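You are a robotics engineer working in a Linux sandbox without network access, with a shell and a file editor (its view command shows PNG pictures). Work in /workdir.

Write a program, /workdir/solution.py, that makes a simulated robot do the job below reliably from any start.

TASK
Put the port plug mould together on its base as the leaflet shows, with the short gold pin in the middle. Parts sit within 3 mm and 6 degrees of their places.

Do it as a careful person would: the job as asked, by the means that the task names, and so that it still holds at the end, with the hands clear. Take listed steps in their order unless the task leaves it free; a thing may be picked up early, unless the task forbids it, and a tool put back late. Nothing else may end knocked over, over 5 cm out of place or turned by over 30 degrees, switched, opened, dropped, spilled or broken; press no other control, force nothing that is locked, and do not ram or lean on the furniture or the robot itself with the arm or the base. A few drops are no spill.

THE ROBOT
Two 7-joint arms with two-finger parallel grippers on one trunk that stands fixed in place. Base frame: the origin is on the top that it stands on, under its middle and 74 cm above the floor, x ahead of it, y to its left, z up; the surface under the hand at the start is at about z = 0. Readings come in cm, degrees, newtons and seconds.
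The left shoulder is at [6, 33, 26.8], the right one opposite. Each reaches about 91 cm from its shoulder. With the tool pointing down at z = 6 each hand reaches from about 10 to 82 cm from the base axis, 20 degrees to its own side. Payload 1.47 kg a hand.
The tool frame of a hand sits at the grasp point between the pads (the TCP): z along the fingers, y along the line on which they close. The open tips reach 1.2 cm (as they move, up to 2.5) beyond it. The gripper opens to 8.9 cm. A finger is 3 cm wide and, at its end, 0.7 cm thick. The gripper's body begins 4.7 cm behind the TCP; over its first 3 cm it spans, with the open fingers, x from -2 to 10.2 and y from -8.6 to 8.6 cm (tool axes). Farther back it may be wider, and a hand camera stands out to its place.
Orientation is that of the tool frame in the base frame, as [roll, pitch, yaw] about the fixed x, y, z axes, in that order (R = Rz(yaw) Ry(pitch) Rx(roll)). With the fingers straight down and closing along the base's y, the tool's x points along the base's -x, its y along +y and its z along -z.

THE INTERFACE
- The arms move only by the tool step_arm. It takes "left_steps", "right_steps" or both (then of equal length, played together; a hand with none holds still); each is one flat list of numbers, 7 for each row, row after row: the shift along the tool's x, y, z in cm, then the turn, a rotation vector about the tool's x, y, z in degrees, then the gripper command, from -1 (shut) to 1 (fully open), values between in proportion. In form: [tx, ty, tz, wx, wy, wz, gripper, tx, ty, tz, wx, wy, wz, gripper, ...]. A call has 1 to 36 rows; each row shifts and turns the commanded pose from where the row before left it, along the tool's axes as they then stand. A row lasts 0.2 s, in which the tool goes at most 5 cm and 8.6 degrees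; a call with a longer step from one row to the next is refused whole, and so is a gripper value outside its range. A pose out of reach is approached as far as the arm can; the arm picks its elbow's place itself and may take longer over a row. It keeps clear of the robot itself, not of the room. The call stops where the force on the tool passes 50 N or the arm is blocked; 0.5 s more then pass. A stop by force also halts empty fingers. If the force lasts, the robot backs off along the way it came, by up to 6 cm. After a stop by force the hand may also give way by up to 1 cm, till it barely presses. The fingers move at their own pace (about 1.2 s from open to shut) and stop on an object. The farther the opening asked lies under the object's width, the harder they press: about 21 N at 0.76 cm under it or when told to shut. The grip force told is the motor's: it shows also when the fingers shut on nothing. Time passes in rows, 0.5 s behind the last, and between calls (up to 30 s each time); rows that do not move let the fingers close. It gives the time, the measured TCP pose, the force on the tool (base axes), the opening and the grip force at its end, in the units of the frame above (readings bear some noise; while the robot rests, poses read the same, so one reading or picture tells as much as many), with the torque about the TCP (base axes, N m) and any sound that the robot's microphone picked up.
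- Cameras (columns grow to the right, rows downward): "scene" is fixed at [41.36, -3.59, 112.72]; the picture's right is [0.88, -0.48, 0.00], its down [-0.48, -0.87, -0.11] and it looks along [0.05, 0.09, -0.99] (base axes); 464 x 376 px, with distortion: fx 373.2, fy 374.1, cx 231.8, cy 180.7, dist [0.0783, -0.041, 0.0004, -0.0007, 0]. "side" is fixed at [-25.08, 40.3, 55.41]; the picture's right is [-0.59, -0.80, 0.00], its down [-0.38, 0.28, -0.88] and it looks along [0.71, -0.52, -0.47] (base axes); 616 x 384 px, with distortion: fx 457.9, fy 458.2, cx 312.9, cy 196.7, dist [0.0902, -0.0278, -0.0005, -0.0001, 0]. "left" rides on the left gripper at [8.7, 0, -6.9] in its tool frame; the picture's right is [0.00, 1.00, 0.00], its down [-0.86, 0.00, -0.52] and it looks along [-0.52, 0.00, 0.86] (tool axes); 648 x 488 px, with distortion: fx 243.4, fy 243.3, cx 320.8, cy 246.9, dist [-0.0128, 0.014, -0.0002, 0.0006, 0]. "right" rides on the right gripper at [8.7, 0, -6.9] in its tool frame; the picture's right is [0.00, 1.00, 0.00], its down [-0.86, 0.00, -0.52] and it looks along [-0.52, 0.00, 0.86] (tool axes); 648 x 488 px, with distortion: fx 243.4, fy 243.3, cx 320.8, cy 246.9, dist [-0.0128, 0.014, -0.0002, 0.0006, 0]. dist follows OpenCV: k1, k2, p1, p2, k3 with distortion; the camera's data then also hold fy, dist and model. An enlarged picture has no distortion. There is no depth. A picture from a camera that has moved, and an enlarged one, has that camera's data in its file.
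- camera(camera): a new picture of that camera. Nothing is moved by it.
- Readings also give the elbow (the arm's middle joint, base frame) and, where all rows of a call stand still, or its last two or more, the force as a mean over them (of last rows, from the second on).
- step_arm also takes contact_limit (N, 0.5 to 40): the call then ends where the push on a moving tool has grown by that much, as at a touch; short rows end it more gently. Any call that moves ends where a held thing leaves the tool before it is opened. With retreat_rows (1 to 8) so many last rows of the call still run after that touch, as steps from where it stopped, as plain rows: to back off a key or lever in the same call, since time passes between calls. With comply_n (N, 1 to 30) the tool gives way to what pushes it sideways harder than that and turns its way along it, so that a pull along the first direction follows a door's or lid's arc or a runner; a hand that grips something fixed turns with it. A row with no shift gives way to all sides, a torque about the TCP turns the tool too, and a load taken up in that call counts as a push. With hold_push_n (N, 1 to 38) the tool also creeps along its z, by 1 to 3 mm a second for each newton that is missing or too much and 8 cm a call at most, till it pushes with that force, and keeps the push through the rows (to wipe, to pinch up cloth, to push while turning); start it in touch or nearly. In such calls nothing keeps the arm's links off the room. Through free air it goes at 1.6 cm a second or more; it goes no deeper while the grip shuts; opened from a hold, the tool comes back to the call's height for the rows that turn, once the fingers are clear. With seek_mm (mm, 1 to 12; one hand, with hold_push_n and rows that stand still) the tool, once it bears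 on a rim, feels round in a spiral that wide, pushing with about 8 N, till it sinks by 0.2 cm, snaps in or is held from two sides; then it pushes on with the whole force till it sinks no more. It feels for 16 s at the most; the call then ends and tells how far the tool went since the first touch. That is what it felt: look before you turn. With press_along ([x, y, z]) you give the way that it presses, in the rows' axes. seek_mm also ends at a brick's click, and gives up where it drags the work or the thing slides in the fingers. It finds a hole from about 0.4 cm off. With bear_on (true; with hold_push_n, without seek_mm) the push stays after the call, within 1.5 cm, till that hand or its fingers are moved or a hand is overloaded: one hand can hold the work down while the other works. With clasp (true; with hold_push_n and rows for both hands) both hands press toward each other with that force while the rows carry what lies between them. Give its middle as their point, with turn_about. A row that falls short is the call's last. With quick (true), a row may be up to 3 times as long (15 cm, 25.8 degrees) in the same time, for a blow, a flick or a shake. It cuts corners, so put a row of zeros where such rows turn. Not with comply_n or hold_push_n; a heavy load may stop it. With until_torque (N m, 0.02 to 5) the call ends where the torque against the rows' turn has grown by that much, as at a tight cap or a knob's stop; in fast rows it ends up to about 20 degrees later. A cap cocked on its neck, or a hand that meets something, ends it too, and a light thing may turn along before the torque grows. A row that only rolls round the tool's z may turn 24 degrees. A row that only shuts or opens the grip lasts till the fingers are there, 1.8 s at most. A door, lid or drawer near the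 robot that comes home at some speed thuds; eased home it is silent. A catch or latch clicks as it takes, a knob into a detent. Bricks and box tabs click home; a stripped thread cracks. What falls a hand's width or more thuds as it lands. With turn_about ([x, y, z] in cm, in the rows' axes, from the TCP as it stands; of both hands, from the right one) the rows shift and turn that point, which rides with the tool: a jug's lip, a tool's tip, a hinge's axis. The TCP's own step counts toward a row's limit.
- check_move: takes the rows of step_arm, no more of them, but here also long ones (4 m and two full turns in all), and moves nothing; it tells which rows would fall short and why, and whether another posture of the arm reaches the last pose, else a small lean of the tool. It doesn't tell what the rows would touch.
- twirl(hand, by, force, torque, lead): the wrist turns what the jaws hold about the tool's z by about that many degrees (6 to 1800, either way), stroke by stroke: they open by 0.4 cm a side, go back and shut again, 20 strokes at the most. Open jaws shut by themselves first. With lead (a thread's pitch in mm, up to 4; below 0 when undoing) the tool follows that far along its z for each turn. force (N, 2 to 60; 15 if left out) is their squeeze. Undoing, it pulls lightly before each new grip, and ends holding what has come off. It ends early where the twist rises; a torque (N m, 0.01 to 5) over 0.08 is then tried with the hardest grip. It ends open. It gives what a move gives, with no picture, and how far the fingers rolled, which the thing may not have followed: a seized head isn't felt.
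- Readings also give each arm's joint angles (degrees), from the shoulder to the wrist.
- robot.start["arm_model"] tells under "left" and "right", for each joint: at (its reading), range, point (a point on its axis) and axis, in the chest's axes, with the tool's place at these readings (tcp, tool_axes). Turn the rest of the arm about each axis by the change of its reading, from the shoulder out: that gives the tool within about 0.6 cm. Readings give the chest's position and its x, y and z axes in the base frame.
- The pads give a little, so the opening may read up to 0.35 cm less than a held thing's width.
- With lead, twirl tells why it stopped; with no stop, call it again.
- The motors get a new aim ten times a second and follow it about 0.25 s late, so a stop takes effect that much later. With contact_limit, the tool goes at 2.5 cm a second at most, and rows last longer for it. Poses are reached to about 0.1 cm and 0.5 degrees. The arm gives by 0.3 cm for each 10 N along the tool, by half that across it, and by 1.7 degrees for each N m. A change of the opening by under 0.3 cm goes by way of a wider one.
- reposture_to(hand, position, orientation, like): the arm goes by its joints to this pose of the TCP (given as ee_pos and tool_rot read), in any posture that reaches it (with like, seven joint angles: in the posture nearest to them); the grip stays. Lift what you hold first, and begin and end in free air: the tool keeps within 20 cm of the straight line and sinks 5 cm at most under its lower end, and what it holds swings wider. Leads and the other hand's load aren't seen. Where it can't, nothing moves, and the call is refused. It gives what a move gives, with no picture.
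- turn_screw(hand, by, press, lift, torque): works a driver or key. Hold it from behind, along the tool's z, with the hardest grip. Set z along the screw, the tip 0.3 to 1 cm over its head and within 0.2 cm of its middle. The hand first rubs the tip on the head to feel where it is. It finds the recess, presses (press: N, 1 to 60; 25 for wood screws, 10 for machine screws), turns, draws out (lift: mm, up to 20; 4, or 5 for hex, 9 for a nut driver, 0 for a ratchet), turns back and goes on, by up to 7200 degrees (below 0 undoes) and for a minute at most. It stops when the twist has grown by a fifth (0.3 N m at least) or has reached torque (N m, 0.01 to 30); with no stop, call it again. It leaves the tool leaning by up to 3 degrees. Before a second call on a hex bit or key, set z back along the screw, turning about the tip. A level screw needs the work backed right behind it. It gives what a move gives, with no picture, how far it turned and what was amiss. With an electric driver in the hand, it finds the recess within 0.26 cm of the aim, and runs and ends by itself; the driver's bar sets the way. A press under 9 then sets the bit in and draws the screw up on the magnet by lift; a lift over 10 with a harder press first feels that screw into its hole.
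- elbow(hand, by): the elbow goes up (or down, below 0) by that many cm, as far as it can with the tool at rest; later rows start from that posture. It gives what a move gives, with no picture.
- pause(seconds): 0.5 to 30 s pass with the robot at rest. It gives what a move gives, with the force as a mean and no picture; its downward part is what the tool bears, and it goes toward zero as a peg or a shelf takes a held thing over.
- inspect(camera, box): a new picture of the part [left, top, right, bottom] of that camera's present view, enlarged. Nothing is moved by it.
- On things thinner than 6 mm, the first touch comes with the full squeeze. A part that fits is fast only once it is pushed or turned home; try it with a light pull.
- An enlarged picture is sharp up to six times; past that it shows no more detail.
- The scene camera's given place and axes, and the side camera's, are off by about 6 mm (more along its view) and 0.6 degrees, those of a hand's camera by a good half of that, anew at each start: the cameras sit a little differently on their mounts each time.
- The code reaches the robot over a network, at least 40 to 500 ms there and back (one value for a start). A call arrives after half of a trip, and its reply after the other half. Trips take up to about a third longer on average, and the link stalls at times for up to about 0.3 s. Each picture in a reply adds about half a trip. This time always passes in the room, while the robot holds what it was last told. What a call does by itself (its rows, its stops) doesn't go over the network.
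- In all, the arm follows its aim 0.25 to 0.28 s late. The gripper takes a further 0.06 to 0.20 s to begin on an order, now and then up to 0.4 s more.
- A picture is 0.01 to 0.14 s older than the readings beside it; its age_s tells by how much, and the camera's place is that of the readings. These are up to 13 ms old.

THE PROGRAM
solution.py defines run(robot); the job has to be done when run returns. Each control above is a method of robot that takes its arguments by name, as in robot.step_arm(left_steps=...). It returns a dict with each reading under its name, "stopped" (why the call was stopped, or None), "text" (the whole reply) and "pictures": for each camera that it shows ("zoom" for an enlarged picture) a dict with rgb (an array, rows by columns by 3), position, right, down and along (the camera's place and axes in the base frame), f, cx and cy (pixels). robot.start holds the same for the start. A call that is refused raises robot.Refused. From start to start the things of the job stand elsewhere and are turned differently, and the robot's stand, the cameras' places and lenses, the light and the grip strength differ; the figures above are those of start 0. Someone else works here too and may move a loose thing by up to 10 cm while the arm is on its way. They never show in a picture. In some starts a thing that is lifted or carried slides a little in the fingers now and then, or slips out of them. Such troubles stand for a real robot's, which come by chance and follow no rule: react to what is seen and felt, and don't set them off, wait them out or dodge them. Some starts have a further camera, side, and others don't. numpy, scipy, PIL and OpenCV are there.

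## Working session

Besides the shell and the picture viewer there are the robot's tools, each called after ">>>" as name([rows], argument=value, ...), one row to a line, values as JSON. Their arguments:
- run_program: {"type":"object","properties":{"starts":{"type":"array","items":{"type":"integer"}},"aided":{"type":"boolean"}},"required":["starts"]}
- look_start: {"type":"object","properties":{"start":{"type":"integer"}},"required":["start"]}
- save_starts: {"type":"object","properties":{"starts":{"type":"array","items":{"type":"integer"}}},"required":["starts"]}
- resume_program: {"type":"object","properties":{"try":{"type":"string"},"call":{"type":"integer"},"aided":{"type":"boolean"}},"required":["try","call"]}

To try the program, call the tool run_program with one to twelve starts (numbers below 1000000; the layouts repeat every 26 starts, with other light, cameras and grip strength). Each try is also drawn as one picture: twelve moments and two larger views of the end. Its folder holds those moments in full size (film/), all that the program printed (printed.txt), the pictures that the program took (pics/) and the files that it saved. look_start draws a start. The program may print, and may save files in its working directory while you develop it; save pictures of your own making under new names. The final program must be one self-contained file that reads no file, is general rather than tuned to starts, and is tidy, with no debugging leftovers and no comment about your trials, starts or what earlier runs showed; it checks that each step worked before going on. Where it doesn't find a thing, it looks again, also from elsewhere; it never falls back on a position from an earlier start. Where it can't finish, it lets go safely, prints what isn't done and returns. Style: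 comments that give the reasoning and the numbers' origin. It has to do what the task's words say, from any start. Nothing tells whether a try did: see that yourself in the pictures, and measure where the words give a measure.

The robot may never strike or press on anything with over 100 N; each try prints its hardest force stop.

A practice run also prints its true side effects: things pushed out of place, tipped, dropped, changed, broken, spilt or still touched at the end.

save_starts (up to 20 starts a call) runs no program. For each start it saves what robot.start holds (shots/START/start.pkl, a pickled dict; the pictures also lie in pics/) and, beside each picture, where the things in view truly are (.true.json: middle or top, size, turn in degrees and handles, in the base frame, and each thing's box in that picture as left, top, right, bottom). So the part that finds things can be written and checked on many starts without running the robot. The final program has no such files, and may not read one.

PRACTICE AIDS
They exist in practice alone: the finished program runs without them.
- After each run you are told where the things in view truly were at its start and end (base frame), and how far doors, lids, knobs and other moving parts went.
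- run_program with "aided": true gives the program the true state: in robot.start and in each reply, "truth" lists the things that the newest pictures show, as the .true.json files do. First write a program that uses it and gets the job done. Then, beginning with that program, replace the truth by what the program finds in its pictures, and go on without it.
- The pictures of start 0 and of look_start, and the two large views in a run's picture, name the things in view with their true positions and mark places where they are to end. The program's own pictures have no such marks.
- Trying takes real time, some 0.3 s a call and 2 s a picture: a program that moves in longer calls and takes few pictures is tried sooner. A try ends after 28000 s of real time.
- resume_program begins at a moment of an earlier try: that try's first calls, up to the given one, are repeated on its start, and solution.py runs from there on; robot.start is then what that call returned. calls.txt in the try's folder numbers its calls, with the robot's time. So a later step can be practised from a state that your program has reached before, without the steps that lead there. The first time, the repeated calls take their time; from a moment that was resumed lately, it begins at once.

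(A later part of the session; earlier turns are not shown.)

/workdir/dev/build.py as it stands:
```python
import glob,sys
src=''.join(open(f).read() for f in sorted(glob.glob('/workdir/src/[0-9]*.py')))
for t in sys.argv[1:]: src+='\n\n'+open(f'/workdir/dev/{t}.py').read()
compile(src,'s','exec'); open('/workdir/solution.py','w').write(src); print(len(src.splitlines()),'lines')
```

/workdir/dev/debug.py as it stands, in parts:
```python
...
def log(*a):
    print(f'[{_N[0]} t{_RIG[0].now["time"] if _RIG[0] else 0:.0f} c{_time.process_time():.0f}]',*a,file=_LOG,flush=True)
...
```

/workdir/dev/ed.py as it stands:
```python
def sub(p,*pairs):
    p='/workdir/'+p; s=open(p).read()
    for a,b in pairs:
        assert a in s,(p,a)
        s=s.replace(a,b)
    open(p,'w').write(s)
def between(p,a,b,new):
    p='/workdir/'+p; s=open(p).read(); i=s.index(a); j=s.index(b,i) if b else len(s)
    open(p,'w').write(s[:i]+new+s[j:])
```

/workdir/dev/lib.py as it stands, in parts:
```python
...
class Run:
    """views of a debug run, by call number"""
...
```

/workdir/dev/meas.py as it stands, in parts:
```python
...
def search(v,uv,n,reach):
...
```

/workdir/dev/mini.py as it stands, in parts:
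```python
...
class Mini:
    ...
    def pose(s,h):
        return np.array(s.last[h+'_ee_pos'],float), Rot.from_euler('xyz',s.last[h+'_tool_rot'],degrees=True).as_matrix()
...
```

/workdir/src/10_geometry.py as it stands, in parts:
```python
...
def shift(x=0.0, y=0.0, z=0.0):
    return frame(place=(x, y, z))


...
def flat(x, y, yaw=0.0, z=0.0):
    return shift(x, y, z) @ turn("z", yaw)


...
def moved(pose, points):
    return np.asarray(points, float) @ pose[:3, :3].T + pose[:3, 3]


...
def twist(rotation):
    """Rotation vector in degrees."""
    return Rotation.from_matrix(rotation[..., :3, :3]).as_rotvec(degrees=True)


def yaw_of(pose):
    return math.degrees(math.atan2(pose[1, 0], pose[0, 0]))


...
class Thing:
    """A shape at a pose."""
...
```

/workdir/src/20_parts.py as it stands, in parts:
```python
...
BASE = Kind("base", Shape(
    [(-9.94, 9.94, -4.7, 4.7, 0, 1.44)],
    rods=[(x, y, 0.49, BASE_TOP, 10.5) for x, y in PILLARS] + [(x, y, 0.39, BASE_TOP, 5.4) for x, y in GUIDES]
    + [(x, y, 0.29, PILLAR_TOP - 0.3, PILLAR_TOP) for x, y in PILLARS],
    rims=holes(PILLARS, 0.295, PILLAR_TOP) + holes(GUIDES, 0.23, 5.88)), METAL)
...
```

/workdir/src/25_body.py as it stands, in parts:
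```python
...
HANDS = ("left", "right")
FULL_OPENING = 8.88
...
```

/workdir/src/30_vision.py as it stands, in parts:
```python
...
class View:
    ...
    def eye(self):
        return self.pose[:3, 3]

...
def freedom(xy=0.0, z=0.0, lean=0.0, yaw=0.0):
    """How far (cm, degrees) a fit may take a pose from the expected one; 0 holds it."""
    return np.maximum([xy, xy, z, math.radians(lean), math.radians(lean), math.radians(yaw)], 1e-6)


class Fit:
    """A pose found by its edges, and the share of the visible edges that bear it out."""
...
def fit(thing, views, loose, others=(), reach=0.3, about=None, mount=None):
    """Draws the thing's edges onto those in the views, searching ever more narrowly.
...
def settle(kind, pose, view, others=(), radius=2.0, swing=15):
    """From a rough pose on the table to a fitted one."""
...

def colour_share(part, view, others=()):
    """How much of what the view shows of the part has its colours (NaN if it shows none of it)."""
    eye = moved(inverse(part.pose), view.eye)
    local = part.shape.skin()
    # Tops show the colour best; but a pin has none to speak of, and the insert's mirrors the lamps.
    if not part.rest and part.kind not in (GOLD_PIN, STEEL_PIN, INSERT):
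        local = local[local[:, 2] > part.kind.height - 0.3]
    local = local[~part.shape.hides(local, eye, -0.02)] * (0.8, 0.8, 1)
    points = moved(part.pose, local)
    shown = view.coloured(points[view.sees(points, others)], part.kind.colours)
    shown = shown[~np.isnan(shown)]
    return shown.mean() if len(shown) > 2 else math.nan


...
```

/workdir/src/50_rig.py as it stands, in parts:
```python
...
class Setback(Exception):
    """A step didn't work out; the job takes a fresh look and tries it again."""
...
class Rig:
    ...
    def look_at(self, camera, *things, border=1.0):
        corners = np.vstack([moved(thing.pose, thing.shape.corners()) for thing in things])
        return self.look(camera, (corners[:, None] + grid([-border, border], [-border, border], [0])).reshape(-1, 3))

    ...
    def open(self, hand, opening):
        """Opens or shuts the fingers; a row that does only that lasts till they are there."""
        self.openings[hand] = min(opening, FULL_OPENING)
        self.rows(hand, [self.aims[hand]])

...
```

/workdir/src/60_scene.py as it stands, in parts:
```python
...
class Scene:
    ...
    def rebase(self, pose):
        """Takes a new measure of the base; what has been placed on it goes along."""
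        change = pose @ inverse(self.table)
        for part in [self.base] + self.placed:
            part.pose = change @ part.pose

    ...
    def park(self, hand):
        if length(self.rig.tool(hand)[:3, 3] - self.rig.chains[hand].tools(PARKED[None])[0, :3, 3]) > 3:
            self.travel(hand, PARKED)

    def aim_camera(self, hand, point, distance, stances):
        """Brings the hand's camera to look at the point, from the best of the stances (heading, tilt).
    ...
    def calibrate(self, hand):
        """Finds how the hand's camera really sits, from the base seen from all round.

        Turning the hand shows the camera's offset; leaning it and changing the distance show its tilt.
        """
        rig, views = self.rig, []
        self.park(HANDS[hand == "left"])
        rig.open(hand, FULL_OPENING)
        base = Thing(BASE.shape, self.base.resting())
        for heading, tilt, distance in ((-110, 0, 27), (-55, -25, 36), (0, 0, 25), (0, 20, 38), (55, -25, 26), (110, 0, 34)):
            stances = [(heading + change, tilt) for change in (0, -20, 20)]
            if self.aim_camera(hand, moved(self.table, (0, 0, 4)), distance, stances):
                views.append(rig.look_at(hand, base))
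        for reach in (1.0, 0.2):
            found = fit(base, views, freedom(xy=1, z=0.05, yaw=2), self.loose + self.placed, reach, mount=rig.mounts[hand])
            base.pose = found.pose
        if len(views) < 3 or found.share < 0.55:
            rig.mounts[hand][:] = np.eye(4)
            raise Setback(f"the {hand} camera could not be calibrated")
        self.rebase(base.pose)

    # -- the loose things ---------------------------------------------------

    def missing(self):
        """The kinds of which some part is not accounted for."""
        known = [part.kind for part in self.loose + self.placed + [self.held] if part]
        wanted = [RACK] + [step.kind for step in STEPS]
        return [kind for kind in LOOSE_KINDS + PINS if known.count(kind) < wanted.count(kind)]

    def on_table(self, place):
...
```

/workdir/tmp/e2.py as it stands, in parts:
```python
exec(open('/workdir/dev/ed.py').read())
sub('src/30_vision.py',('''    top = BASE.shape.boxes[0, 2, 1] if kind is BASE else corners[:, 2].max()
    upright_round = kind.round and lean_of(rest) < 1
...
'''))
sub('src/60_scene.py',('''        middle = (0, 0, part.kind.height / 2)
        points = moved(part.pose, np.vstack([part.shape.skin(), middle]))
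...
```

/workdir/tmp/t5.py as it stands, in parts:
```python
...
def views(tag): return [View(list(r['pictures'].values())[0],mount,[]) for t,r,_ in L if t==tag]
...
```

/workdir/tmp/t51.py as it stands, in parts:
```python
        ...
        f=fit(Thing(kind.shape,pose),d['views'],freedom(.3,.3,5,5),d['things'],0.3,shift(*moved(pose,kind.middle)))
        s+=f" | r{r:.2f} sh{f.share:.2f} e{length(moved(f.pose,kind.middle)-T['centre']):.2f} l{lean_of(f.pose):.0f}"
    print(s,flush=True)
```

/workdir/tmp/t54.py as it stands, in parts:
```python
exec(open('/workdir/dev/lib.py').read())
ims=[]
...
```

View /workdir/tmp/a.png

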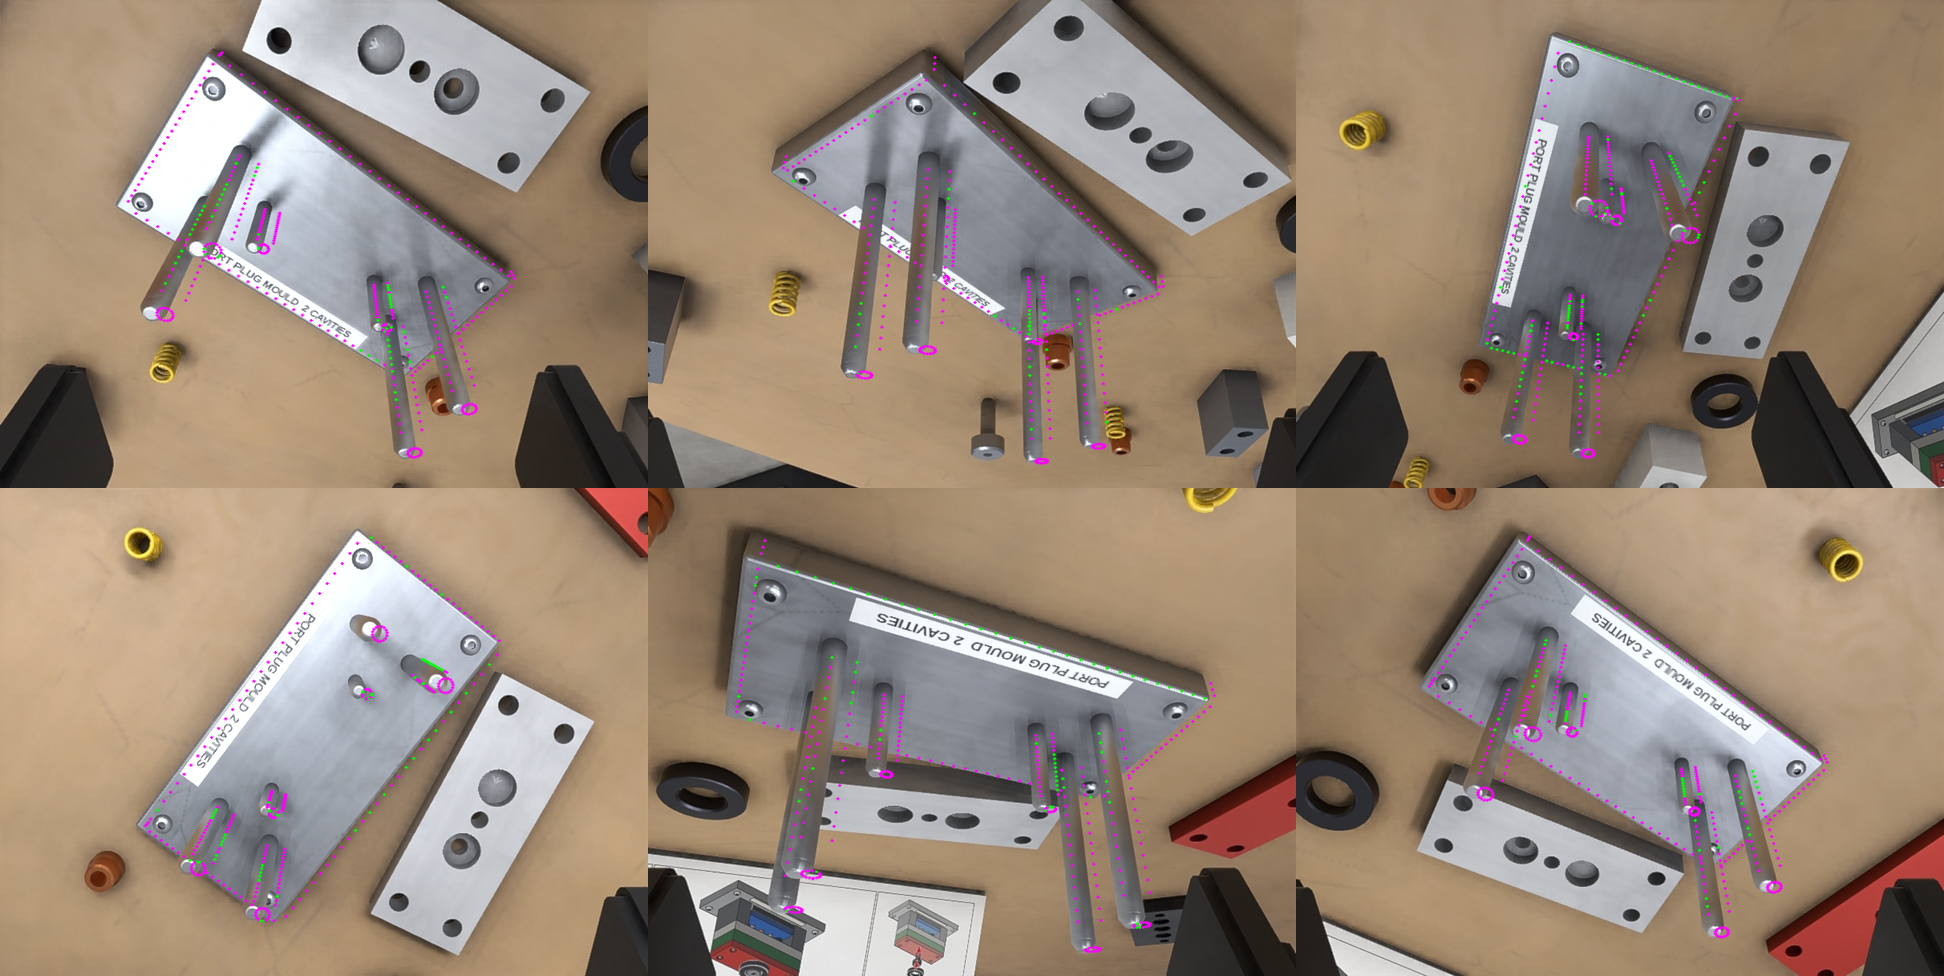

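```bash
cd /workdir; export OMP_NUM_THREADS=1; grep -h -E "fit base \[[0-9]+, " runs/0{1,2}*/log.txt | awk 'NR%2==0' | sed -E 's/.*share/share/' | sort | head -70 | cut -c1-80 | paste - - 
```

```text
share 0.44 n2202 [0.22 0.05 0.41] [-0.18 -0.32  0.37]	share 0.74 n1805 [-0.05 -0.4  -0.08] [-0.24  0.44  0.36]
share 0.75 n1812 [-0.07 -0.02 -0.41] [ 0.19  0.   -0.31]	share 0.76 n2177 [-0.24  0.09  0.42] [-0.45  0.1  -0.11]
share 0.76 n2311 [-0.05 -0.01 -0.42] [ 0.21 -0.07 -0.35]	share 0.77 n1810 [-0.25  0.2  -0.01] [ 0.15  0.18 -0.15]
share 0.77 n1812 [-0.32  0.02  0.32] [0.46 0.09 0.  ]	share 0.77 n2201 [ 0.16  0.47 -0.64] [ 0.05 -0.39  0.09]
share 0.78 n1802 [-0.32  0.21 -0.15] [-0.02  0.08  0.07]	share 0.78 n2201 [ 0.21 -0.04 -0.21] [ 0.29 -0.06  0.09]
share 0.78 n2409 [0.06 0.03 0.18] [-0.27  0.34 -0.15]	share 0.79 n2188 [ 0.03  0.25 -0.1 ] [0.09 0.16 0.23]
share 0.79 n2203 [-0.34  0.43  0.21] [0.52 0.14 0.16]	share 0.79 n2204 [ 0.22  0.18 -0.05] [ 0.3  -0.15 -0.31]
share 0.79 n2204 [-0.05  0.26  0.93] [ 0.14 -0.19 -0.  ]	share 0.79 n2418 [-0.1   0.28 -0.86] [0.28 0.   0.  ]
share 0.80 n1812 [-0.32 -0.02  0.35] [0.45 0.07 0.11]	share 0.80 n1815 [-0.3  -0.13 -0.28] [ 0.25  0.18 -0.09]
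share 0.80 n1907 [-0.28  0.07  0.33] [ 0.55  0.02 -0.07]	share 0.80 n2202 [ 0.    0.29 -0.38] [-0.16 -0.25  0.44]
share 0.80 n2202 [-0.04  0.24 -0.36] [-0.19 -0.17  0.4 ]	share 0.80 n2215 [-0.21  0.15  0.75] [-0.37  0.15 -0.02]
share 0.80 n2226 [ 0.28 -0.12 -0.62] [0.21 0.09 0.1 ]	share 0.80 n2270 [0.07 0.16 0.13] [-0.06  0.34 -0.1 ]
share 0.80 n2271 [ 0.09 -0.02  0.36] [0.19 0.49 0.1 ]	share 0.80 n2278 [-0.24 -0.17  0.31] [-0.16  0.03  0.08]
share 0.81 n2178 [ 0.12  0.2  -0.69] [-0.17  0.21 -0.02]	share 0.81 n2187 [0.25 0.32 0.36] [ 0.37 -0.07  0.14]
share 0.81 n2215 [-0.24  0.27  0.64] [-0.28  0.21 -0.07]	share 0.81 n2217 [-0.09  0.17  0.32] [ 0.05  0.15 -0.29]
share 0.81 n2221 [-0.4   0.26  0.26] [ 0.17  0.23 -0.03]	share 0.81 n2224 [ 0.04  0.02 -0.78] [-0.07  0.23  0.07]
share 0.81 n2273 [ 0.35  0.1  -0.91] [-0.17  0.26  0.27]	share 0.81 n2278 [-0.08  0.25 -0.79] [ 0.28 -0.05  0.11]
share 0.81 n2278 [-0.11 -0.22 -0.33] [ 0.09 -0.06  0.34]	share 0.81 n2278 [-0.26  0.09  0.05] [-0.03 -0.18  0.  ]
share 0.82 n2207 [-0.13  0.26  0.93] [ 0.15 -0.05 -0.18]	share 0.82 n2223 [0.18 0.12 0.  ] [ 0.44  0.34 -0.1 ]
share 0.82 n2275 [-0.17  0.07  0.6 ] [ 0.06 -0.    0.27]	share 0.82 n2283 [ 0.02  0.25 -0.81] [ 0.25 -0.21  0.27]
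share 0.83 n1805 [-0.09 -0.04 -1.09] [ 0.31 -0.05  0.24]	share 0.83 n1837 [0.24 0.14 0.86] [ 0.04 -0.   -0.11]
share 0.83 n2192 [-0.01  0.06 -0.1 ] [-0.03 -0.12 -0.22]	share 0.83 n2195 [-0.26  0.18 -0.27] [ 0.15 -0.07 -0.25]
share 0.83 n2202 [-0.25  0.52 -0.8 ] [ 0.05  0.41 -0.15]	share 0.83 n2216 [0.04 0.25 0.36] [-0.06 -0.05 -0.04]
share 0.83 n2217 [ 0.03  0.25 -0.24] [ 0.21 -0.23  0.06]	share 0.83 n2219 [0.24 0.08 0.01] [0.36 0.22 0.06]
share 0.83 n2227 [-0.08 -0.19 -0.12] [-0.25  0.39  0.19]	share 0.84 n2201 [-0.17  0.2   0.18] [0.15 0.23 0.21]
share 0.84 n2206 [ 0.22  0.01 -0.21] [ 0.27 -0.02 -0.01]	share 0.84 n2217 [ 0.02 -0.35 -0.37] [-0.24  0.28  0.32]
share 0.84 n2234 [-0.17  0.21 -0.11] [-0.25 -0.06  0.15]	share 0.85 n1844 [-0.06 -0.1   0.51] [-0.38 -0.15  0.  ]
share 0.85 n1859 [ 0.24 -0.09  0.01] [ 0.18 -0.68  0.27]	share 0.85 n2186 [0.11 0.19 0.05] [-0.03 -0.17  0.01]
share 0.85 n2226 [-0.06  0.12 -0.23] [ 0.25 -0.17 -0.07]	share 0.86 n2229 [-0.38 -0.04  0.22] [-0.16  0.28  0.1 ]
share 0.86 n2233 [0.02 0.08 0.63] [ 0.09 -0.22  0.21]	share 0.86 n2236 [ 0.15 -0.12 -0.43] [-0.29 -0.2  -0.21]
share 0.87 n2202 [-0.38 -0.09 -0.17] [-0.3   0.18 -0.31]	share 0.87 n2228 [-0.19  0.24 -0.43] [ 0.22 -0.16  0.09]
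share 0.87 n2230 [ 0.11  0.29 -0.04] [0.11 0.07 0.16]	
```

```bash
cd /workdir; export OMP_NUM_THREADS=1; cat dev/ed.py; cat > tmp/e.py <<'EOF'
exec(open('/workdir/dev/ed.py').read())
sub('src/30_vision.py',('''def colour_share(part''','''def fit_mount(pose, views, mount, others):
    """Fits the base, from about this pose, together with the mount of the camera that took the views."""
    # An offset camera shows the base elsewhere in each view. Those places tell the offset well enough
    # that the edges are then not drawn to the wrong side of a pillar.
    rows, gaps = [], []
    for view in views:
        place = settle(BASE, pose, view, others, radius=1.5, swing=3).pose[:3, 3]
        flow = view.flow(place[None] + (0, 0, 4))[0]
        rows.append(np.hstack([flow[:, :2], -flow @ view.pose[:3, :2]]))
        gaps.append(flow @ place)
    x, y, *offset = np.linalg.lstsq(np.vstack(rows), np.concatenate(gaps), rcond=None)[0]
    mount[:] = mount @ shift(*offset)
    for view in views:
        view.pose = view.told @ mount
    found = Fit(flat(x, y, yaw_of(pose)))
    for reach in (0.5, 0.2):
        found = fit(Thing(BASE.shape, found.pose), views, freedom(xy=1, z=0.05, yaw=2), others, reach, mount=mount)
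    return found


def colour_share(part'''))
between('src/60_scene.py','''        rig, views = self.rig, []
        self.park(''','''    # -- the loose things''','''        rig, views = self.rig, []
        self.park(HANDS[hand == "left"])
        rig.open(hand, FULL_OPENING)
        for aside in (0, 25):
            for heading, tilt, distance in ((-110, 0, 27), (-55, -25, 36), (0, 0, 25), (0, 20, 38), (55, -25, 26), (110, 0, 34)):
                stances = [(heading + aside + change, tilt) for change in (0, -20, 20)]
                if self.aim_camera(hand, moved(self.table, (0, 0, 4)), distance, stances):
                    views.append(rig.look_at(hand, self.base))
            # Good fits bear out 0.74 of the edges and more.
            found = len(views) > 3 and fit_mount(self.table, views, rig.mounts[hand], self.loose)
            if found and found.share > 0.62:
                return self.rebase(found.pose)
        raise Setback(f"the {hand} camera could not be calibrated")

''')
EOF
python3 tmp/e.py; sed -n '/def calibrate/,/the loose things/p' src/60_scene.py
cat > tmp/t56.py <<'EOF'
exec(open('/workdir/dev/lib.py').read())
import re
for path in sorted(glob.glob('/workdir/runs/021*'))+sorted(glob.glob('/workdir/runs/01[5-9]*')):
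    if not os.path.exists(path+'/log.txt'): continue
    L=[l for l in open(path+'/log.txt') if re.search(r'fit base \[\d+, ',l)]
    if not L: continue
    R=Run(os.path.basename(path))
    for l0,l in zip(L[::2],L[1::2]):
        ns=eval(re.search(r'base (\[.*?\])',l).group(1)); V=[R.view(n) for n in ns]; m=np.eye(4)
        x,y,yaw=map(float,re.search(r'\((.*?),(.*?),.*yaw(.*?) ',l0).groups()); rng=np.random.default_rng(0)
        t=time.time(); f=fit_mount(flat(x+0.5,y-0.5,yaw+1),V,m,[])
        print(os.path.basename(path),f.pose[:3,3].round(2),f'{f.share:.2f}',m[:3,3].round(2),twist(m).round(2),f'{time.time()-t:.1f}s','| was',l[l.index('('):l.index('(')+17],l[l.index('share'):].strip())
EOF
python3 tmp/t56.py 2>&1 | head -40
```

```text
def sub(p,*pairs):
    p='/workdir/'+p; s=open(p).read()
    for a,b in pairs:
        assert a in s,(p,a)
        s=s.replace(a,b)
    open(p,'w').write(s)
def between(p,a,b,new):
    p='/workdir/'+p; s=open(p).read(); i=s.index(a); j=s.index(b,i) if b else len(s)
    open(p,'w').write(s[:i]+new+s[j:])
    def calibrate(self, hand):
        """Finds how the hand's camera really sits, from the base seen from all round.

        Turning the hand shows the camera's offset; leaning it and changing the distance show its tilt.
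        """
        rig, views = self.rig, []
        self.park(HANDS[hand == "left"])
        rig.open(hand, FULL_OPENING)
        for aside in (0, 25):
            for heading, tilt, distance in ((-110, 0, 27), (-55, -25, 36), (0, 0, 25), (0, 20, 38), (55, -25, 26), (110, 0, 34)):
                stances = [(heading + aside + change, tilt) for change in (0, -20, 20)]
                if self.aim_camera(hand, moved(self.table, (0, 0, 4)), distance, stances):
                    views.append(rig.look_at(hand, self.base))
            # Good fits bear out 0.74 of the edges and more.
            found = len(views) > 3 and fit_mount(self.table, views, rig.mounts[hand], self.loose)
            if found and found.share > 0.62:
                return self.rebase(found.pose)
        raise Setback(f"the {hand} camera could not be calibrated")

    # -- the loose things ---------------------------------------------------
021_start101 [39.49  0.49  0.08] 0.81 [ 0.12  0.2  -0.69] [-0.17  0.21 -0.02] 3.1s | was (39.49,0.49,0.08  share 0.81 n2178 [ 0.12  0.2  -0.69] [-0.17  0.21 -0.02]
021_start101 [39.5   0.51  0.06] 0.84 [-0.17  0.21 -0.11] [-0.25 -0.06  0.15] 2.0s | was (39.50,0.51,0.06  share 0.84 n2234 [-0.17  0.21 -0.11] [-0.25 -0.06  0.15]
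021_start104 [49.49  0.55  0.06] 0.85 [ 0.24 -0.14  0.06] [ 0.11 -0.68  0.22] 1.6s | was (49.49,0.54,0.07  share 0.85 n1859 [ 0.24 -0.09  0.01] [ 0.18 -0.68  0.27]
021_start104 [49.5   0.53  0.06] 0.81 [-0.09  0.17  0.32] [ 0.05  0.15 -0.29] 2.1s | was (49.50,0.53,0.06  share 0.81 n2217 [-0.09  0.17  0.32] [ 0.05  0.15 -0.29]
021_start109 [49.49  0.5   0.07] 0.83 [-0.24  0.51 -0.8 ] [ 0.04  0.41 -0.14] 2.4s | was (49.49,0.50,0.08  share 0.83 n2202 [-0.25  0.52 -0.8 ] [ 0.05  0.41 -0.15]
021_start109 [49.5   0.49  0.07] 0.81 [ 0.04  0.02 -0.78] [-0.07  0.23  0.07] 2.0s | was (49.50,0.49,0.07  share 0.81 n2224 [ 0.04  0.02 -0.78] [-0.07  0.23  0.07]
021_start88 [49.5   0.53  0.04] 0.81 [0.45 0.09 0.15] [-0.02 -0.08 -0.08] 2.2s | was (49.27,0.21,-0.06 share 0.44 n2202 [0.22 0.05 0.41] [-0.18 -0.32  0.37]
021_start92 [40.5  -0.52  0.08] 0.86 [ 0.15 -0.12 -0.43] [-0.3  -0.2  -0.21] 1.9s | was (40.50,-0.52,0.08 share 0.86 n2236 [ 0.15 -0.12 -0.43] [-0.29 -0.2  -0.21]
021_start92 [40.51 -0.5   0.05] 0.83 [-0.26  0.18 -0.27] [ 0.15 -0.07 -0.26] 1.7s | was (40.51,-0.50,0.05 share 0.83 n2195 [-0.26  0.18 -0.27] [ 0.15 -0.07 -0.25]
021_start97 [49.5   0.52  0.08] 0.79 [ 0.22  0.18 -0.05] [ 0.3  -0.15 -0.31] 1.7s | was (49.50,0.52,0.08  share 0.79 n2204 [ 0.22  0.18 -0.05] [ 0.3  -0.15 -0.31]
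021_start97 [49.5   0.51  0.04] 0.83 [ 0.03  0.25 -0.24] [ 0.21 -0.23  0.06] 2.1s | was (49.51,0.51,0.04  share 0.83 n2217 [ 0.03  0.25 -0.24] [ 0.21 -0.23  0.06]
Traceback (most recent call last):
  File "/workdir/tmp/t56.py", line 7, in <module>
    R=Run(os.path.basename(path))
  File "<string>", line 65, in __init__
  File "<string>", line 67, in picture
FileNotFoundError: [Errno 2] No such file or directory: '/workdir/runs/015_start27/pics/000_left.json'
```

```bash
cd /workdir; python3 dev/build.py debug exp9
```

```text
2503 lines
```

>>> run_program(starts=[1002,1004,1007,1008,1009,1011,1013,1024], aided=true)

```text
start 1002: the program ran to its end; ended at 1690 s after 1036 calls; force stops 0; side effects: none; picture: runs/022_start1002/film.png
truly, at the start (base frame, cm): ejector plate middle [5.4, -12.6, 0.6], turned 1.0 degrees; retainer plate middle [22.0, 14.7, 0.5], turned 68.0 degrees; core plate middle [10.9, 12.4, 0.9], turned -84.0 degrees; cavity plate middle [21.9, -20.4, 1.1], turned 118.0 degrees; cover plate middle [47.5, -16.5, 0.6], turned -8.0 degrees; sprue puller middle [62.3, 14.0, 5.4], turned 13.0 degrees; spacer block middle [80.0, -9.6, 2.3], turned -149.0 degrees; ejector pin middle [57.9, 12.9, 6.0], turned 13.0 degrees; return spring middle [59.4, -8.8, 1.2], turned 1.0 degrees; core insert middle [54.0, -3.8, 1.0], turned 95.0 degrees; spacer block middle [40.4, 13.4, 2.3], turned -69.0 degrees; ejector pin middle [66.7, 15.0, 6.0], turned 13.0 degrees; return spring middle [66.2, 1.4, 1.2], turned 106.0 degrees; core insert middle [33.0, 8.9, 1.0], turned -166.0 degrees; sprue bush middle [65.2, -8.8, 2.3], turned 24.0 degrees; locating ring middle [82.5, 7.1, 0.6], turned 64.0 degrees
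truly, at the end (base frame, cm): ejector plate middle [40.5, -0.5, 2.2], turned 0.0 degrees; retainer plate middle [40.5, -0.5, 3.3], turned 0.0 degrees; core plate middle [40.5, -0.5, 7.1], turned -180.0 degrees; cavity plate middle [40.5, -0.5, 9.1], turned -180.0 degrees; cover plate middle [40.5, -0.5, 10.8], turned 0.0 degrees; sprue puller middle [40.5, -0.5, 5.2], turned 30.0 degrees; spacer block middle [46.8, -0.5, 3.9], turned -180.0 degrees; ejector pin middle [38.5, -0.5, 5.8], turned -16.0 degrees; return spring middle [36.8, -0.4, 5.0], turned 2.0 degrees; core insert middle [42.5, -0.5, 8.2], turned 60.0 degrees; spacer block middle [34.4, -0.5, 3.9], turned -180.0 degrees; ejector pin middle [42.5, -0.5, 5.8], turned -15.0 degrees; return spring middle [44.1, -0.5, 5.0], turned 122.0 degrees; core insert middle [38.5, -0.5, 8.2], turned 150.0 degrees; sprue bush middle [40.5, -0.6, 10.3], turned -36.0 degrees; locating ring middle [40.4, -0.6, 12.0], turned 78.0 degrees
DROP spring u1.00
setback spring the spring is not in the fingers
DROP core insert u1.00
setback core insert the core insert is not in the fingers
DROP cavity plate u1.00
setback cavity plate the cavity plate is not in the fingers
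DROP sprue bush u1.00
setback sprue bush the sprue bush is not in the fingers
DROP locating ring u1.00
setback locating ring the locating ring is not in the fingers
The mould is put together.

start 1004: the program ran to its end; ended at 600 s after 348 calls; force stops 0; side effects: none; picture: runs/022_start1004/film.png
truly, at the start (base frame, cm): ejector plate middle [71.0, 25.7, 0.6], turned -61.0 degrees; retainer plate middle [61.3, 49.0, 0.5], turned 82.0 degrees; core plate middle [54.7, 15.8, 0.9], turned -127.0 degrees; cavity plate middle [46.6, 37.3, 1.1], turned 159.0 degrees; cover plate middle [33.3, 28.5, 0.6], turned -162.0 degrees; sprue puller middle [31.1, -0.5, 5.4], turned -150.0 degrees; spacer block middle [8.1, -21.9, 2.3], turned -170.0 degrees; ejector pin middle [35.0, 1.7, 6.0], turned -150.0 degrees; return spring middle [28.4, -15.2, 1.2], turned 122.0 degrees; core insert middle [25.1, 5.3, 1.0], turned -116.0 degrees; spacer block middle [-6.3, -9.4, 2.3], turned -112.0 degrees; ejector pin middle [27.2, -2.8, 6.0], turned -150.0 degrees; return spring middle [21.6, 8.7, 1.2], turned 144.0 degrees; core insert middle [16.2, 5.1, 1.0], turned -158.0 degrees; sprue bush middle [43.4, 6.9, 2.3], turned 82.0 degrees; locating ring middle [20.4, -13.4, 0.6], turned 64.0 degrees
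truly, at the end (base frame, cm): ejector plate middle [34.7, 14.2, 2.2], turned -135.0 degrees; retainer plate middle [61.3, 49.0, 0.5], turned 82.0 degrees; core plate middle [54.7, 15.8, 0.9], turned -127.0 degrees; cavity plate middle [46.6, 37.3, 1.1], turned 159.0 degrees; cover plate middle [33.3, 28.5, 0.6], turned -162.0 degrees; sprue puller middle [34.7, 14.2, 5.2], turned -135.0 degrees; spacer block middle [8.1, -21.9, 2.3], turned -170.0 degrees; ejector pin middle [36.6, 5.9, 1.4], turned -143.0 degrees; return spring middle [28.4, -15.2, 1.2], turned 122.0 degrees; core insert middle [25.1, 5.3, 1.0], turned -116.0 degrees; spacer block middle [-6.3, -9.4, 2.3], turned -112.0 degrees; ejector pin middle [36.1, 15.6, 5.8], turned -120.0 degrees; return spring middle [21.6, 8.7, 1.2], turned 144.0 degrees; core insert middle [16.2, 5.1, 1.0], turned -158.0 degrees; sprue bush middle [43.4, 6.9, 2.3], turned 82.0 degrees; locating ring middle [20.4, -13.4, 0.6], turned 64.0 degrees
DROP ejector plate u1.00
setback ejector plate the ejector plate is not in the fingers
DROP ejector pin u0.30
setback ejector pin the ejector pin is not in the fingers
setback ejector pin no way to take up the ejector pin
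setback ejector pin no way to take up the ejector pin
setback ejector pin no way to take up the ejector pin
setback ejector pin no way to take up the ejector pin
setback ejector pin no way to take up the ejector pin
setback ejector pin no way to take up the ejector pin
setback ejector pin no way to take up the ejector pin
setback ejector pin no way to take up the ejector pin
Stopped: no way to take up the ejector pin. Not fitted: ejector pin, retainer plate, spring, spring, spacer block, spacer block, core plate, core insert, core insert, cavity plate, cover plate, sprue bush, locating ring.

start 1007: the program ran to its end; ended at 824 s after 522 calls; force stops 0; side effects: none; picture: runs/022_start1007/film.png
truly, at the start (base frame, cm): ejector plate middle [61.6, -13.3, 0.6], turned 39.0 degrees; retainer plate middle [84.5, 7.2, 0.5], turned -44.0 degrees; core plate middle [44.5, -11.7, 0.9], turned -160.0 degrees; cavity plate middle [64.4, 20.9, 1.1], turned -125.0 degrees; cover plate middle [84.3, -5.2, 0.6], turned 178.0 degrees; sprue puller middle [23.7, -13.2, 5.4], turned 179.0 degrees; spacer block middle [13.2, 6.0, 2.3], turned 60.0 degrees; ejector pin middle [28.2, -13.3, 6.0], turned 179.0 degrees; return spring middle [28.9, -6.0, 1.2], turned 112.0 degrees; core insert middle [63.7, 2.9, 1.0], turned -1.0 degrees; spacer block middle [47.9, 14.6, 2.3], turned -4.0 degrees; ejector pin middle [19.2, -13.1, 6.0], turned 179.0 degrees; return spring middle [33.4, -10.1, 1.2], turned 29.0 degrees; core insert middle [30.1, 19.4, 1.0], turned -96.0 degrees; sprue bush middle [34.6, -0.5, 2.3], turned -24.0 degrees; locating ring middle [25.5, -26.1, 0.6], turned -93.0 degrees
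truly, at the end (base frame, cm): ejector plate middle [55.0, -8.2, 1.7], turned -15.0 degrees; retainer plate middle [84.5, 7.2, 0.5], turned -44.0 degrees; core plate middle [44.4, -11.7, 0.9], turned -160.0 degrees; cavity plate middle [64.4, 20.9, 1.1], turned -125.0 degrees; cover plate middle [84.3, -5.2, 0.6], turned 178.0 degrees; sprue puller middle [23.7, -13.2, 5.4], turned 179.0 degrees; spacer block middle [13.2, 6.0, 2.3], turned 60.0 degrees; ejector pin middle [28.2, -13.3, 6.0], turned 179.0 degrees; return spring middle [28.9, -6.0, 1.2], turned 112.0 degrees; core insert middle [63.7, 2.9, 1.0], turned -1.0 degrees; spacer block middle [47.9, 14.6, 2.3], turned -4.0 degrees; ejector pin middle [19.2, -13.1, 6.0], turned 179.0 degrees; return spring middle [33.4, -10.1, 1.2], turned 29.0 degrees; core insert middle [30.1, 19.4, 1.0], turned -96.0 degrees; sprue bush middle [34.6, -0.5, 2.3], turned -24.0 degrees; locating ring middle [25.5, -26.1, 0.6], turned -93.0 degrees
DROP ejector plate u0.63
setback ejector plate the ejector plate is not in the fingers
setback ejector plate the ejector plate is not where it was
setback ejector plate the ejector plate is not where it was
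setback ejector plate the ejector plate is not where it was
setback ejector plate the ejector plate is not where it was
setback ejector plate the ejector plate is not where it was
setback ejector plate the ejector plate is not where it was
setback ejector plate the ejector plate is not where it was
setback ejector plate the ejector plate is not where it was
Stopped: the ejector plate is not where it was. Not fitted: ejector plate, gold pin, ejector pin, ejector pin, retainer plate, spring, spring, spacer block, spacer block, core plate, core insert, core insert, cavity plate, cover plate, sprue bush, locating ring.

start 1008: the program ran to its end; ended at 1666 s after 1029 calls; force stops 0; side effects: none; picture: runs/022_start1008/film.png
truly, at the start (base frame, cm): ejector plate middle [61.5, 46.6, 0.6], turned 15.0 degrees; retainer plate middle [72.0, 37.1, 0.5], turned -133.0 degrees; core plate middle [69.8, 21.8, 0.9], turned 120.0 degrees; cavity plate middle [52.8, 31.7, 1.1], turned -59.0 degrees; cover plate middle [30.5, 30.8, 0.6], turned 19.0 degrees; sprue puller middle [33.8, -7.0, 5.4], turned -145.0 degrees; spacer block middle [47.4, 5.4, 2.3], turned -31.0 degrees; ejector pin middle [37.5, -4.4, 6.0], turned -145.0 degrees; return spring middle [9.8, -0.9, 1.2], turned -119.0 degrees; core insert middle [39.5, 3.2, 1.0], turned -136.0 degrees; spacer block middle [11.0, -19.5, 2.3], turned -164.0 degrees; ejector pin middle [30.1, -9.6, 6.0], turned -145.0 degrees; return spring middle [12.0, 20.1, 1.2], turned 40.0 degrees; core insert middle [21.2, -0.7, 1.0], turned 0.0 degrees; sprue bush middle [9.1, 8.1, 2.3], turned -175.0 degrees; locating ring middle [18.1, 21.9, 0.6], turned -37.0 degrees
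truly, at the end (base frame, cm): ejector plate middle [34.7, 14.2, 2.2], turned 45.0 degrees; retainer plate middle [34.7, 14.1, 3.3], turned -135.0 degrees; core plate middle [34.6, 14.1, 7.1], turned 45.0 degrees; cavity plate middle [34.6, 14.1, 9.1], turned 45.0 degrees; cover plate middle [34.7, 14.2, 10.8], turned 45.0 degrees; sprue puller middle [34.7, 14.2, 5.2], turned -120.0 degrees; spacer block middle [39.1, 18.6, 3.9], turned 45.0 degrees; ejector pin middle [36.1, 15.6, 5.8], turned -135.0 degrees; return spring middle [37.3, 16.8, 5.0], turned -110.0 degrees; core insert middle [36.0, 15.5, 8.2], turned -136.0 degrees; spacer block middle [30.2, 9.7, 3.9], turned 45.0 degrees; ejector pin middle [33.3, 12.7, 5.8], turned -120.0 degrees; return spring middle [32.1, 11.5, 5.0], turned 115.0 degrees; core insert middle [33.2, 12.7, 8.2], turned 29.0 degrees; sprue bush middle [34.7, 14.1, 10.3], turned 165.0 degrees; locating ring middle [34.8, 14.1, 12.0], turned -48.0 degrees
DROP ejector plate u0.25
setback ejector plate the ejector plate is not in the fingers
setback retainer plate the retainer plate is not where it was
DROP spring u1.00
setback spring the spring is not in the fingers
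DROP cavity plate u0.70
setback cavity plate the cavity plate is not in the fingers
DROP sprue bush u0.36
setback sprue bush the sprue bush is not in the fingers
DROP locating ring u1.00
setback locating ring the locating ring is not in the fingers
The mould is put together.

start 1009: the program ran to its end; ended at 1030 s after 781 calls; force stops 0; side effects: md spring on the floor; picture: runs/022_start1009/film.png
truly, at the start (base frame, cm): ejector plate middle [14.0, -3.8, 0.6], turned 14.0 degrees; retainer plate middle [10.1, 7.0, 0.5], turned -10.0 degrees; core plate middle [45.1, 13.9, 0.9], turned 18.0 degrees; cavity plate middle [38.0, -16.3, 1.1], turned -115.0 degrees; cover plate middle [29.7, 1.3, 0.6], turned -5.0 degrees; sprue puller middle [64.6, 8.3, 5.4], turned -27.0 degrees; spacer block middle [50.1, -8.8, 2.3], turned 21.0 degrees; ejector pin middle [60.6, 10.3, 6.0], turned -27.0 degrees; return spring middle [75.0, -15.8, 1.2], turned -71.0 degrees; core insert middle [52.0, -15.4, 1.0], turned -46.0 degrees; spacer block middle [72.5, -6.4, 2.3], turned -72.0 degrees; ejector pin middle [68.6, 6.2, 6.0], turned -27.0 degrees; return spring middle [86.1, 7.2, 1.2], turned -9.0 degrees; core insert middle [61.3, -24.7, 1.0], turned 41.0 degrees; sprue bush middle [58.2, 18.1, 2.3], turned 69.0 degrees; locating ring middle [81.3, -1.2, 0.6], turned 25.0 degrees
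truly, at the end (base frame, cm): ejector plate middle [50.5, -0.5, 2.2], turned 0.0 degrees; retainer plate middle [50.5, -0.5, 3.3], turned 0.0 degrees; core plate middle [45.1, 13.9, 0.9], turned 18.0 degrees; cavity plate middle [38.0, -16.3, 1.1], turned -115.0 degrees; cover plate middle [29.7, 1.3, 0.6], turned -5.0 degrees; sprue puller middle [50.5, -0.5, 5.2], turned -45.0 degrees; spacer block middle [50.1, -8.8, 2.3], turned 21.0 degrees; ejector pin middle [48.5, -0.5, 5.8], turned -42.0 degrees; return spring middle [77.5, -109.1, -72.8], turned -51.0 degrees; core insert middle [52.0, -15.4, 1.0], turned -46.0 degrees; spacer block middle [72.5, -6.4, 2.3], turned -72.0 degrees; ejector pin middle [52.5, -0.5, 5.8], turned -45.0 degrees; return spring middle [46.8, -0.5, 5.0], turned -158.0 degrees; core insert middle [61.3, -24.7, 1.0], turned 40.0 degrees; sprue bush middle [58.2, 18.1, 2.3], turned 69.0 degrees; locating ring middle [81.3, -1.2, 0.6], turned 25.0 degrees
DROP ejector plate u0.09
setback ejector plate the ejector plate is not in the fingers
DROP gold pin u0.60
setback gold pin the gold pin is not in the fingers
DROP retainer plate u1.00
setback retainer plate the retainer plate is not in the fingers
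setback spring the spring is not where it was
DROP spring u0.29
setback spring the spring is not in the fingers
setback spring the spring is not where it was
setback spring the spring has swung, so the hand's way must be checked again
DROP spring u0.74
setback spring the spring is not in the fingers
Stopped: the spring is not to be found. Not fitted: spring, spacer block, spacer block, core plate, core insert, core insert, cavity plate, cover plate, sprue bush, locating ring.

start 1011: the program ran to its end; ended at 2208 s after 1405 calls; force stops 0; side effects: md spacer was dropped, not set down; md spacer was dropped, not set down; md cavity was dropped, not set down; md retainer was dropped, not set down; md ejector was dropped, not set down; picture: runs/022_start1011/film.png
truly, at the start (base frame, cm): ejector plate middle [67.0, 9.8, 0.6], turned 91.0 degrees; retainer plate middle [85.8, -7.8, 0.5], turned -165.0 degrees; core plate middle [62.7, -10.9, 0.9], turned 7.0 degrees; cavity plate middle [52.5, 24.0, 1.1], turned 136.0 degrees; cover plate middle [45.7, -12.3, 0.6], turned 66.0 degrees; sprue puller middle [24.7, -14.6, 5.4], turned 151.0 degrees; spacer block middle [11.8, 14.8, 2.3], turned -141.0 degrees; ejector pin middle [28.7, -16.8, 6.0], turned 151.0 degrees; return spring middle [1.4, -10.1, 1.2], turned 51.0 degrees; core insert middle [9.2, -11.3, 1.0], turned -29.0 degrees; spacer block middle [18.5, -0.2, 2.3], turned -132.0 degrees; ejector pin middle [20.8, -12.4, 6.0], turned 151.0 degrees; return spring middle [12.6, 21.8, 1.2], turned 134.0 degrees; core insert middle [8.8, -4.6, 1.0], turned 105.0 degrees; sprue bush middle [34.5, 11.3, 2.3], turned -57.0 degrees; locating ring middle [25.8, 14.6, 0.6], turned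 -75.0 degrees
truly, at the end (base frame, cm): ejector plate middle [39.5, 0.5, 2.2], turned 180.0 degrees; retainer plate middle [39.5, 0.5, 3.3], turned 0.0 degrees; core plate middle [39.5, 0.5, 7.1], turned 0.0 degrees; cavity plate middle [39.5, 0.6, 9.1], turned 180.0 degrees; cover plate middle [41.3, -6.7, 1.4], turned 180.0 degrees; sprue puller middle [39.5, 0.5, 5.2], turned 168.0 degrees; spacer block middle [33.3, 0.5, 3.9], turned -180.0 degrees; ejector pin middle [37.5, 0.5, 5.8], turned -168.0 degrees; return spring middle [43.2, 0.5, 5.0], turned 126.0 degrees; core insert middle [41.6, 0.5, 8.2], turned 91.0 degrees; spacer block middle [45.7, 0.4, 3.9], turned 0.0 degrees; ejector pin middle [41.5, 0.5, 5.8], turned 179.0 degrees; return spring middle [35.8, 0.6, 5.0], turned -122.0 degrees; core insert middle [37.6, 0.5, 8.2], turned -175.0 degrees; sprue bush middle [20.0, 15.8, 1.0], turned 44.0 degrees; locating ring middle [25.8, 14.5, 0.6], turned -75.0 degrees
DROP ejector plate u0.24
setback ejector plate the ejector plate is not in the fingers
DROP gold pin u1.00
setback gold pin the gold pin is not in the fingers
DROP retainer plate u0.49
setback retainer plate the retainer plate is not in the fingers
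DROP spring u0.27
setback spring the spring is not in the fingers
setback spring the locating ring has turned up in a new place
DROP spacer block u0.59
setback spacer block the spacer block is not in the fingers
setback spacer block stopped in row 8 (left hand): the held thing left the tool; the commanded pose is now the measured o
setback spacer block the hand fell short
DROP spacer block u0.17
setback spacer block the spacer block is not in the fingers
DROP cavity plate u0.65
setback cavity plate the cavity plate is not in the fingers
DROP cover plate u0.28
setback cover plate the cover plate is not in the fingers
setback cover plate no way to take up the cover plate
setback cover plate no way to take up the cover plate
setback cover plate no way to take up the cover plate
setback cover plate no way to take up the cover plate
setback cover plate no way to take up the cover plate
setback cover plate no way to take up the cover plate
setback cover plate no way to take up the cover plate
setback cover plate no way to take up the cover plate
Stopped: no way to take up the cover plate. Not fitted: cover plate, sprue bush, locating ring.

start 1013: the program ran to its end; ended at 1904 s after 1349 calls; force stops 0; side effects: none; picture: runs/022_start1013/film.png
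truly, at the start (base frame, cm): ejector plate middle [80.1, 6.2, 0.6], turned 5.0 degrees; retainer plate middle [84.6, -19.0, 0.5], turned 133.0 degrees; core plate middle [68.5, -12.5, 0.9], turned 150.0 degrees; cavity plate middle [75.8, 21.2, 1.1], turned -108.0 degrees; cover plate middle [46.1, -14.8, 0.6], turned -153.0 degrees; sprue puller middle [29.3, -3.6, 5.4], turned 149.0 degrees; spacer block middle [48.6, 14.4, 2.3], turned 26.0 degrees; ejector pin middle [33.2, -5.9, 6.0], turned 149.0 degrees; return spring middle [19.4, 11.8, 1.2], turned -30.0 degrees; core insert middle [65.8, 1.3, 1.0], turned 76.0 degrees; spacer block middle [10.9, -7.0, 2.3], turned -71.0 degrees; ejector pin middle [25.5, -1.3, 6.0], turned 149.0 degrees; return spring middle [21.5, 17.7, 1.2], turned 92.0 degrees; core insert middle [51.4, 7.8, 1.0], turned -102.0 degrees; sprue bush middle [22.7, -15.0, 2.3], turned -171.0 degrees; locating ring middle [31.7, 18.1, 0.6], turned 99.0 degrees
truly, at the end (base frame, cm): ejector plate middle [49.5, 0.6, 2.2], turned 0.0 degrees; retainer plate middle [49.5, 0.5, 3.3], turned 180.0 degrees; core plate middle [49.4, 0.6, 7.1], turned -180.0 degrees; cavity plate middle [75.8, 21.2, 1.1], turned -108.0 degrees; cover plate middle [46.1, -14.9, 0.6], turned -153.0 degrees; sprue puller middle [49.5, 0.5, 5.2], turned 166.0 degrees; spacer block middle [55.7, 0.5, 3.9], turned 0.0 degrees; ejector pin middle [47.5, 0.5, 5.8], turned 17.0 degrees; return spring middle [45.8, 0.5, 5.0], turned -75.0 degrees; core insert middle [19.2, 13.3, 1.0], turned -33.0 degrees; spacer block middle [43.4, 0.5, 3.9], turned 0.0 degrees; ejector pin middle [51.5, 0.6, 5.8], turned -90.0 degrees; return spring middle [53.1, 0.5, 5.0],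 turned 58.0 degrees; core insert middle [28.0, 3.2, 1.0], turned -102.0 degrees; sprue bush middle [22.7, -15.0, 2.3], turned -171.0 degrees; locating ring middle [31.7, 18.1, 0.6], turned 99.0 degrees
DROP ejector plate u0.45
setback ejector plate the ejector plate is not in the fingers
DROP ejector pin u0.56
setback ejector pin the ejector pin is not in the fingers
DROP retainer plate u0.72
setback retainer plate the retainer plate is not in the fingers
setback retainer plate the core insert has turned up in a new place
DROP core plate u0.79
setback core plate the core plate is not in the fingers
setback core insert the core insert doesn't go home
setback core insert the core insert has swung, so the hand's way must be checked again
DROP core insert u0.94
setback core insert the core insert is not in the fingers
setback core insert stopped in row 8 (right hand): the held thing left the tool; the commanded pose is now the measured 
setback core insert the core insert doesn't go home
setback core insert the core insert doesn't go home
setback core insert the core insert has swung, so the hand's way must be checked again
setback core insert the core insert doesn't go home
setback core insert the core insert doesn't go home
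setback core insert the core insert doesn't go home
setback core insert the core insert doesn't go home
setback core insert the core insert doesn't go home
Stopped: the core insert doesn't go home. Not fitted: core insert, core insert, cavity plate, cover plate, sprue bush, locating ring.

start 1024: the program ran to its end; ended at 974 s after 615 calls; force stops 0; side effects: none; picture: runs/022_start1024/film.png
truly, at the start (base frame, cm): ejector plate middle [78.1, -22.2, 0.6], turned -49.0 degrees; retainer plate middle [81.9, 7.1, 0.5], turned 159.0 degrees; core plate middle [51.4, -9.5, 0.9], turned 11.0 degrees; cavity plate middle [76.2, 17.1, 1.1], turned 170.0 degrees; cover plate middle [71.1, -0.5, 0.6], turned -96.0 degrees; sprue puller middle [27.5, -11.5, 5.4], turned -180.0 degrees; spacer block middle [55.7, 21.4, 2.3], turned -150.0 degrees; ejector pin middle [32.0, -11.5, 6.0], turned -180.0 degrees; return spring middle [52.1, 13.5, 1.2], turned -48.0 degrees; core insert middle [19.2, 9.8, 1.0], turned -38.0 degrees; spacer block middle [22.0, -1.1, 2.3], turned -135.0 degrees; ejector pin middle [23.0, -11.5, 6.0], turned -180.0 degrees; return spring middle [23.6, 7.8, 1.2], turned 12.0 degrees; core insert middle [36.0, 5.1, 1.0], turned 9.0 degrees; sprue bush middle [31.2, 14.9, 2.3], turned -167.0 degrees; locating ring middle [38.8, -13.8, 0.6], turned -67.0 degrees
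truly, at the end (base frame, cm): ejector plate middle [49.5, 0.6, 2.2], turned -180.0 degrees; retainer plate middle [81.9, 7.1, 0.5], turned 159.0 degrees; core plate middle [51.4, -9.5, 0.9], turned 11.0 degrees; cavity plate middle [76.2, 17.1, 1.1], turned 170.0 degrees; cover plate middle [71.1, -0.5, 0.6], turned -96.0 degrees; sprue puller middle [49.6, 0.6, 5.2], turned 111.0 degrees; spacer block middle [55.7, 21.4, 2.3], turned -150.0 degrees; ejector pin middle [51.6, 0.6, 5.8], turned -180.0 degrees; return spring middle [52.1, 13.5, 1.2], turned -48.0 degrees; core insert middle [19.2, 9.8, 1.0], turned -38.0 degrees; spacer block middle [22.0, -1.1, 2.3], turned -135.0 degrees; ejector pin middle [41.6, 14.4, 0.5], turned 146.0 degrees; return spring middle [23.6, 7.8, 1.2], turned 12.0 degrees; core insert middle [36.0, 5.1, 1.0], turned 9.0 degrees; sprue bush middle [31.2, 14.9, 2.3], turned -167.0 degrees; locating ring middle [38.8, -13.8, 0.6], turned -67.0 degrees
DROP gold pin u0.85
setback gold pin the gold pin is not in the fingers
DROP ejector pin u0.78
setback ejector pin the ejector pin is not in the fingers
setback ejector pin the ejector pin is not where it was
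setback ejector pin the ejector pin is not where it was
Stopped: the ejector pin is not to be found. Not fitted: ejector pin, retainer plate, spring, spring, spacer block, spacer block, core plate, core insert, core insert, cavity plate, cover plate, sprue bush, locating ring.
```

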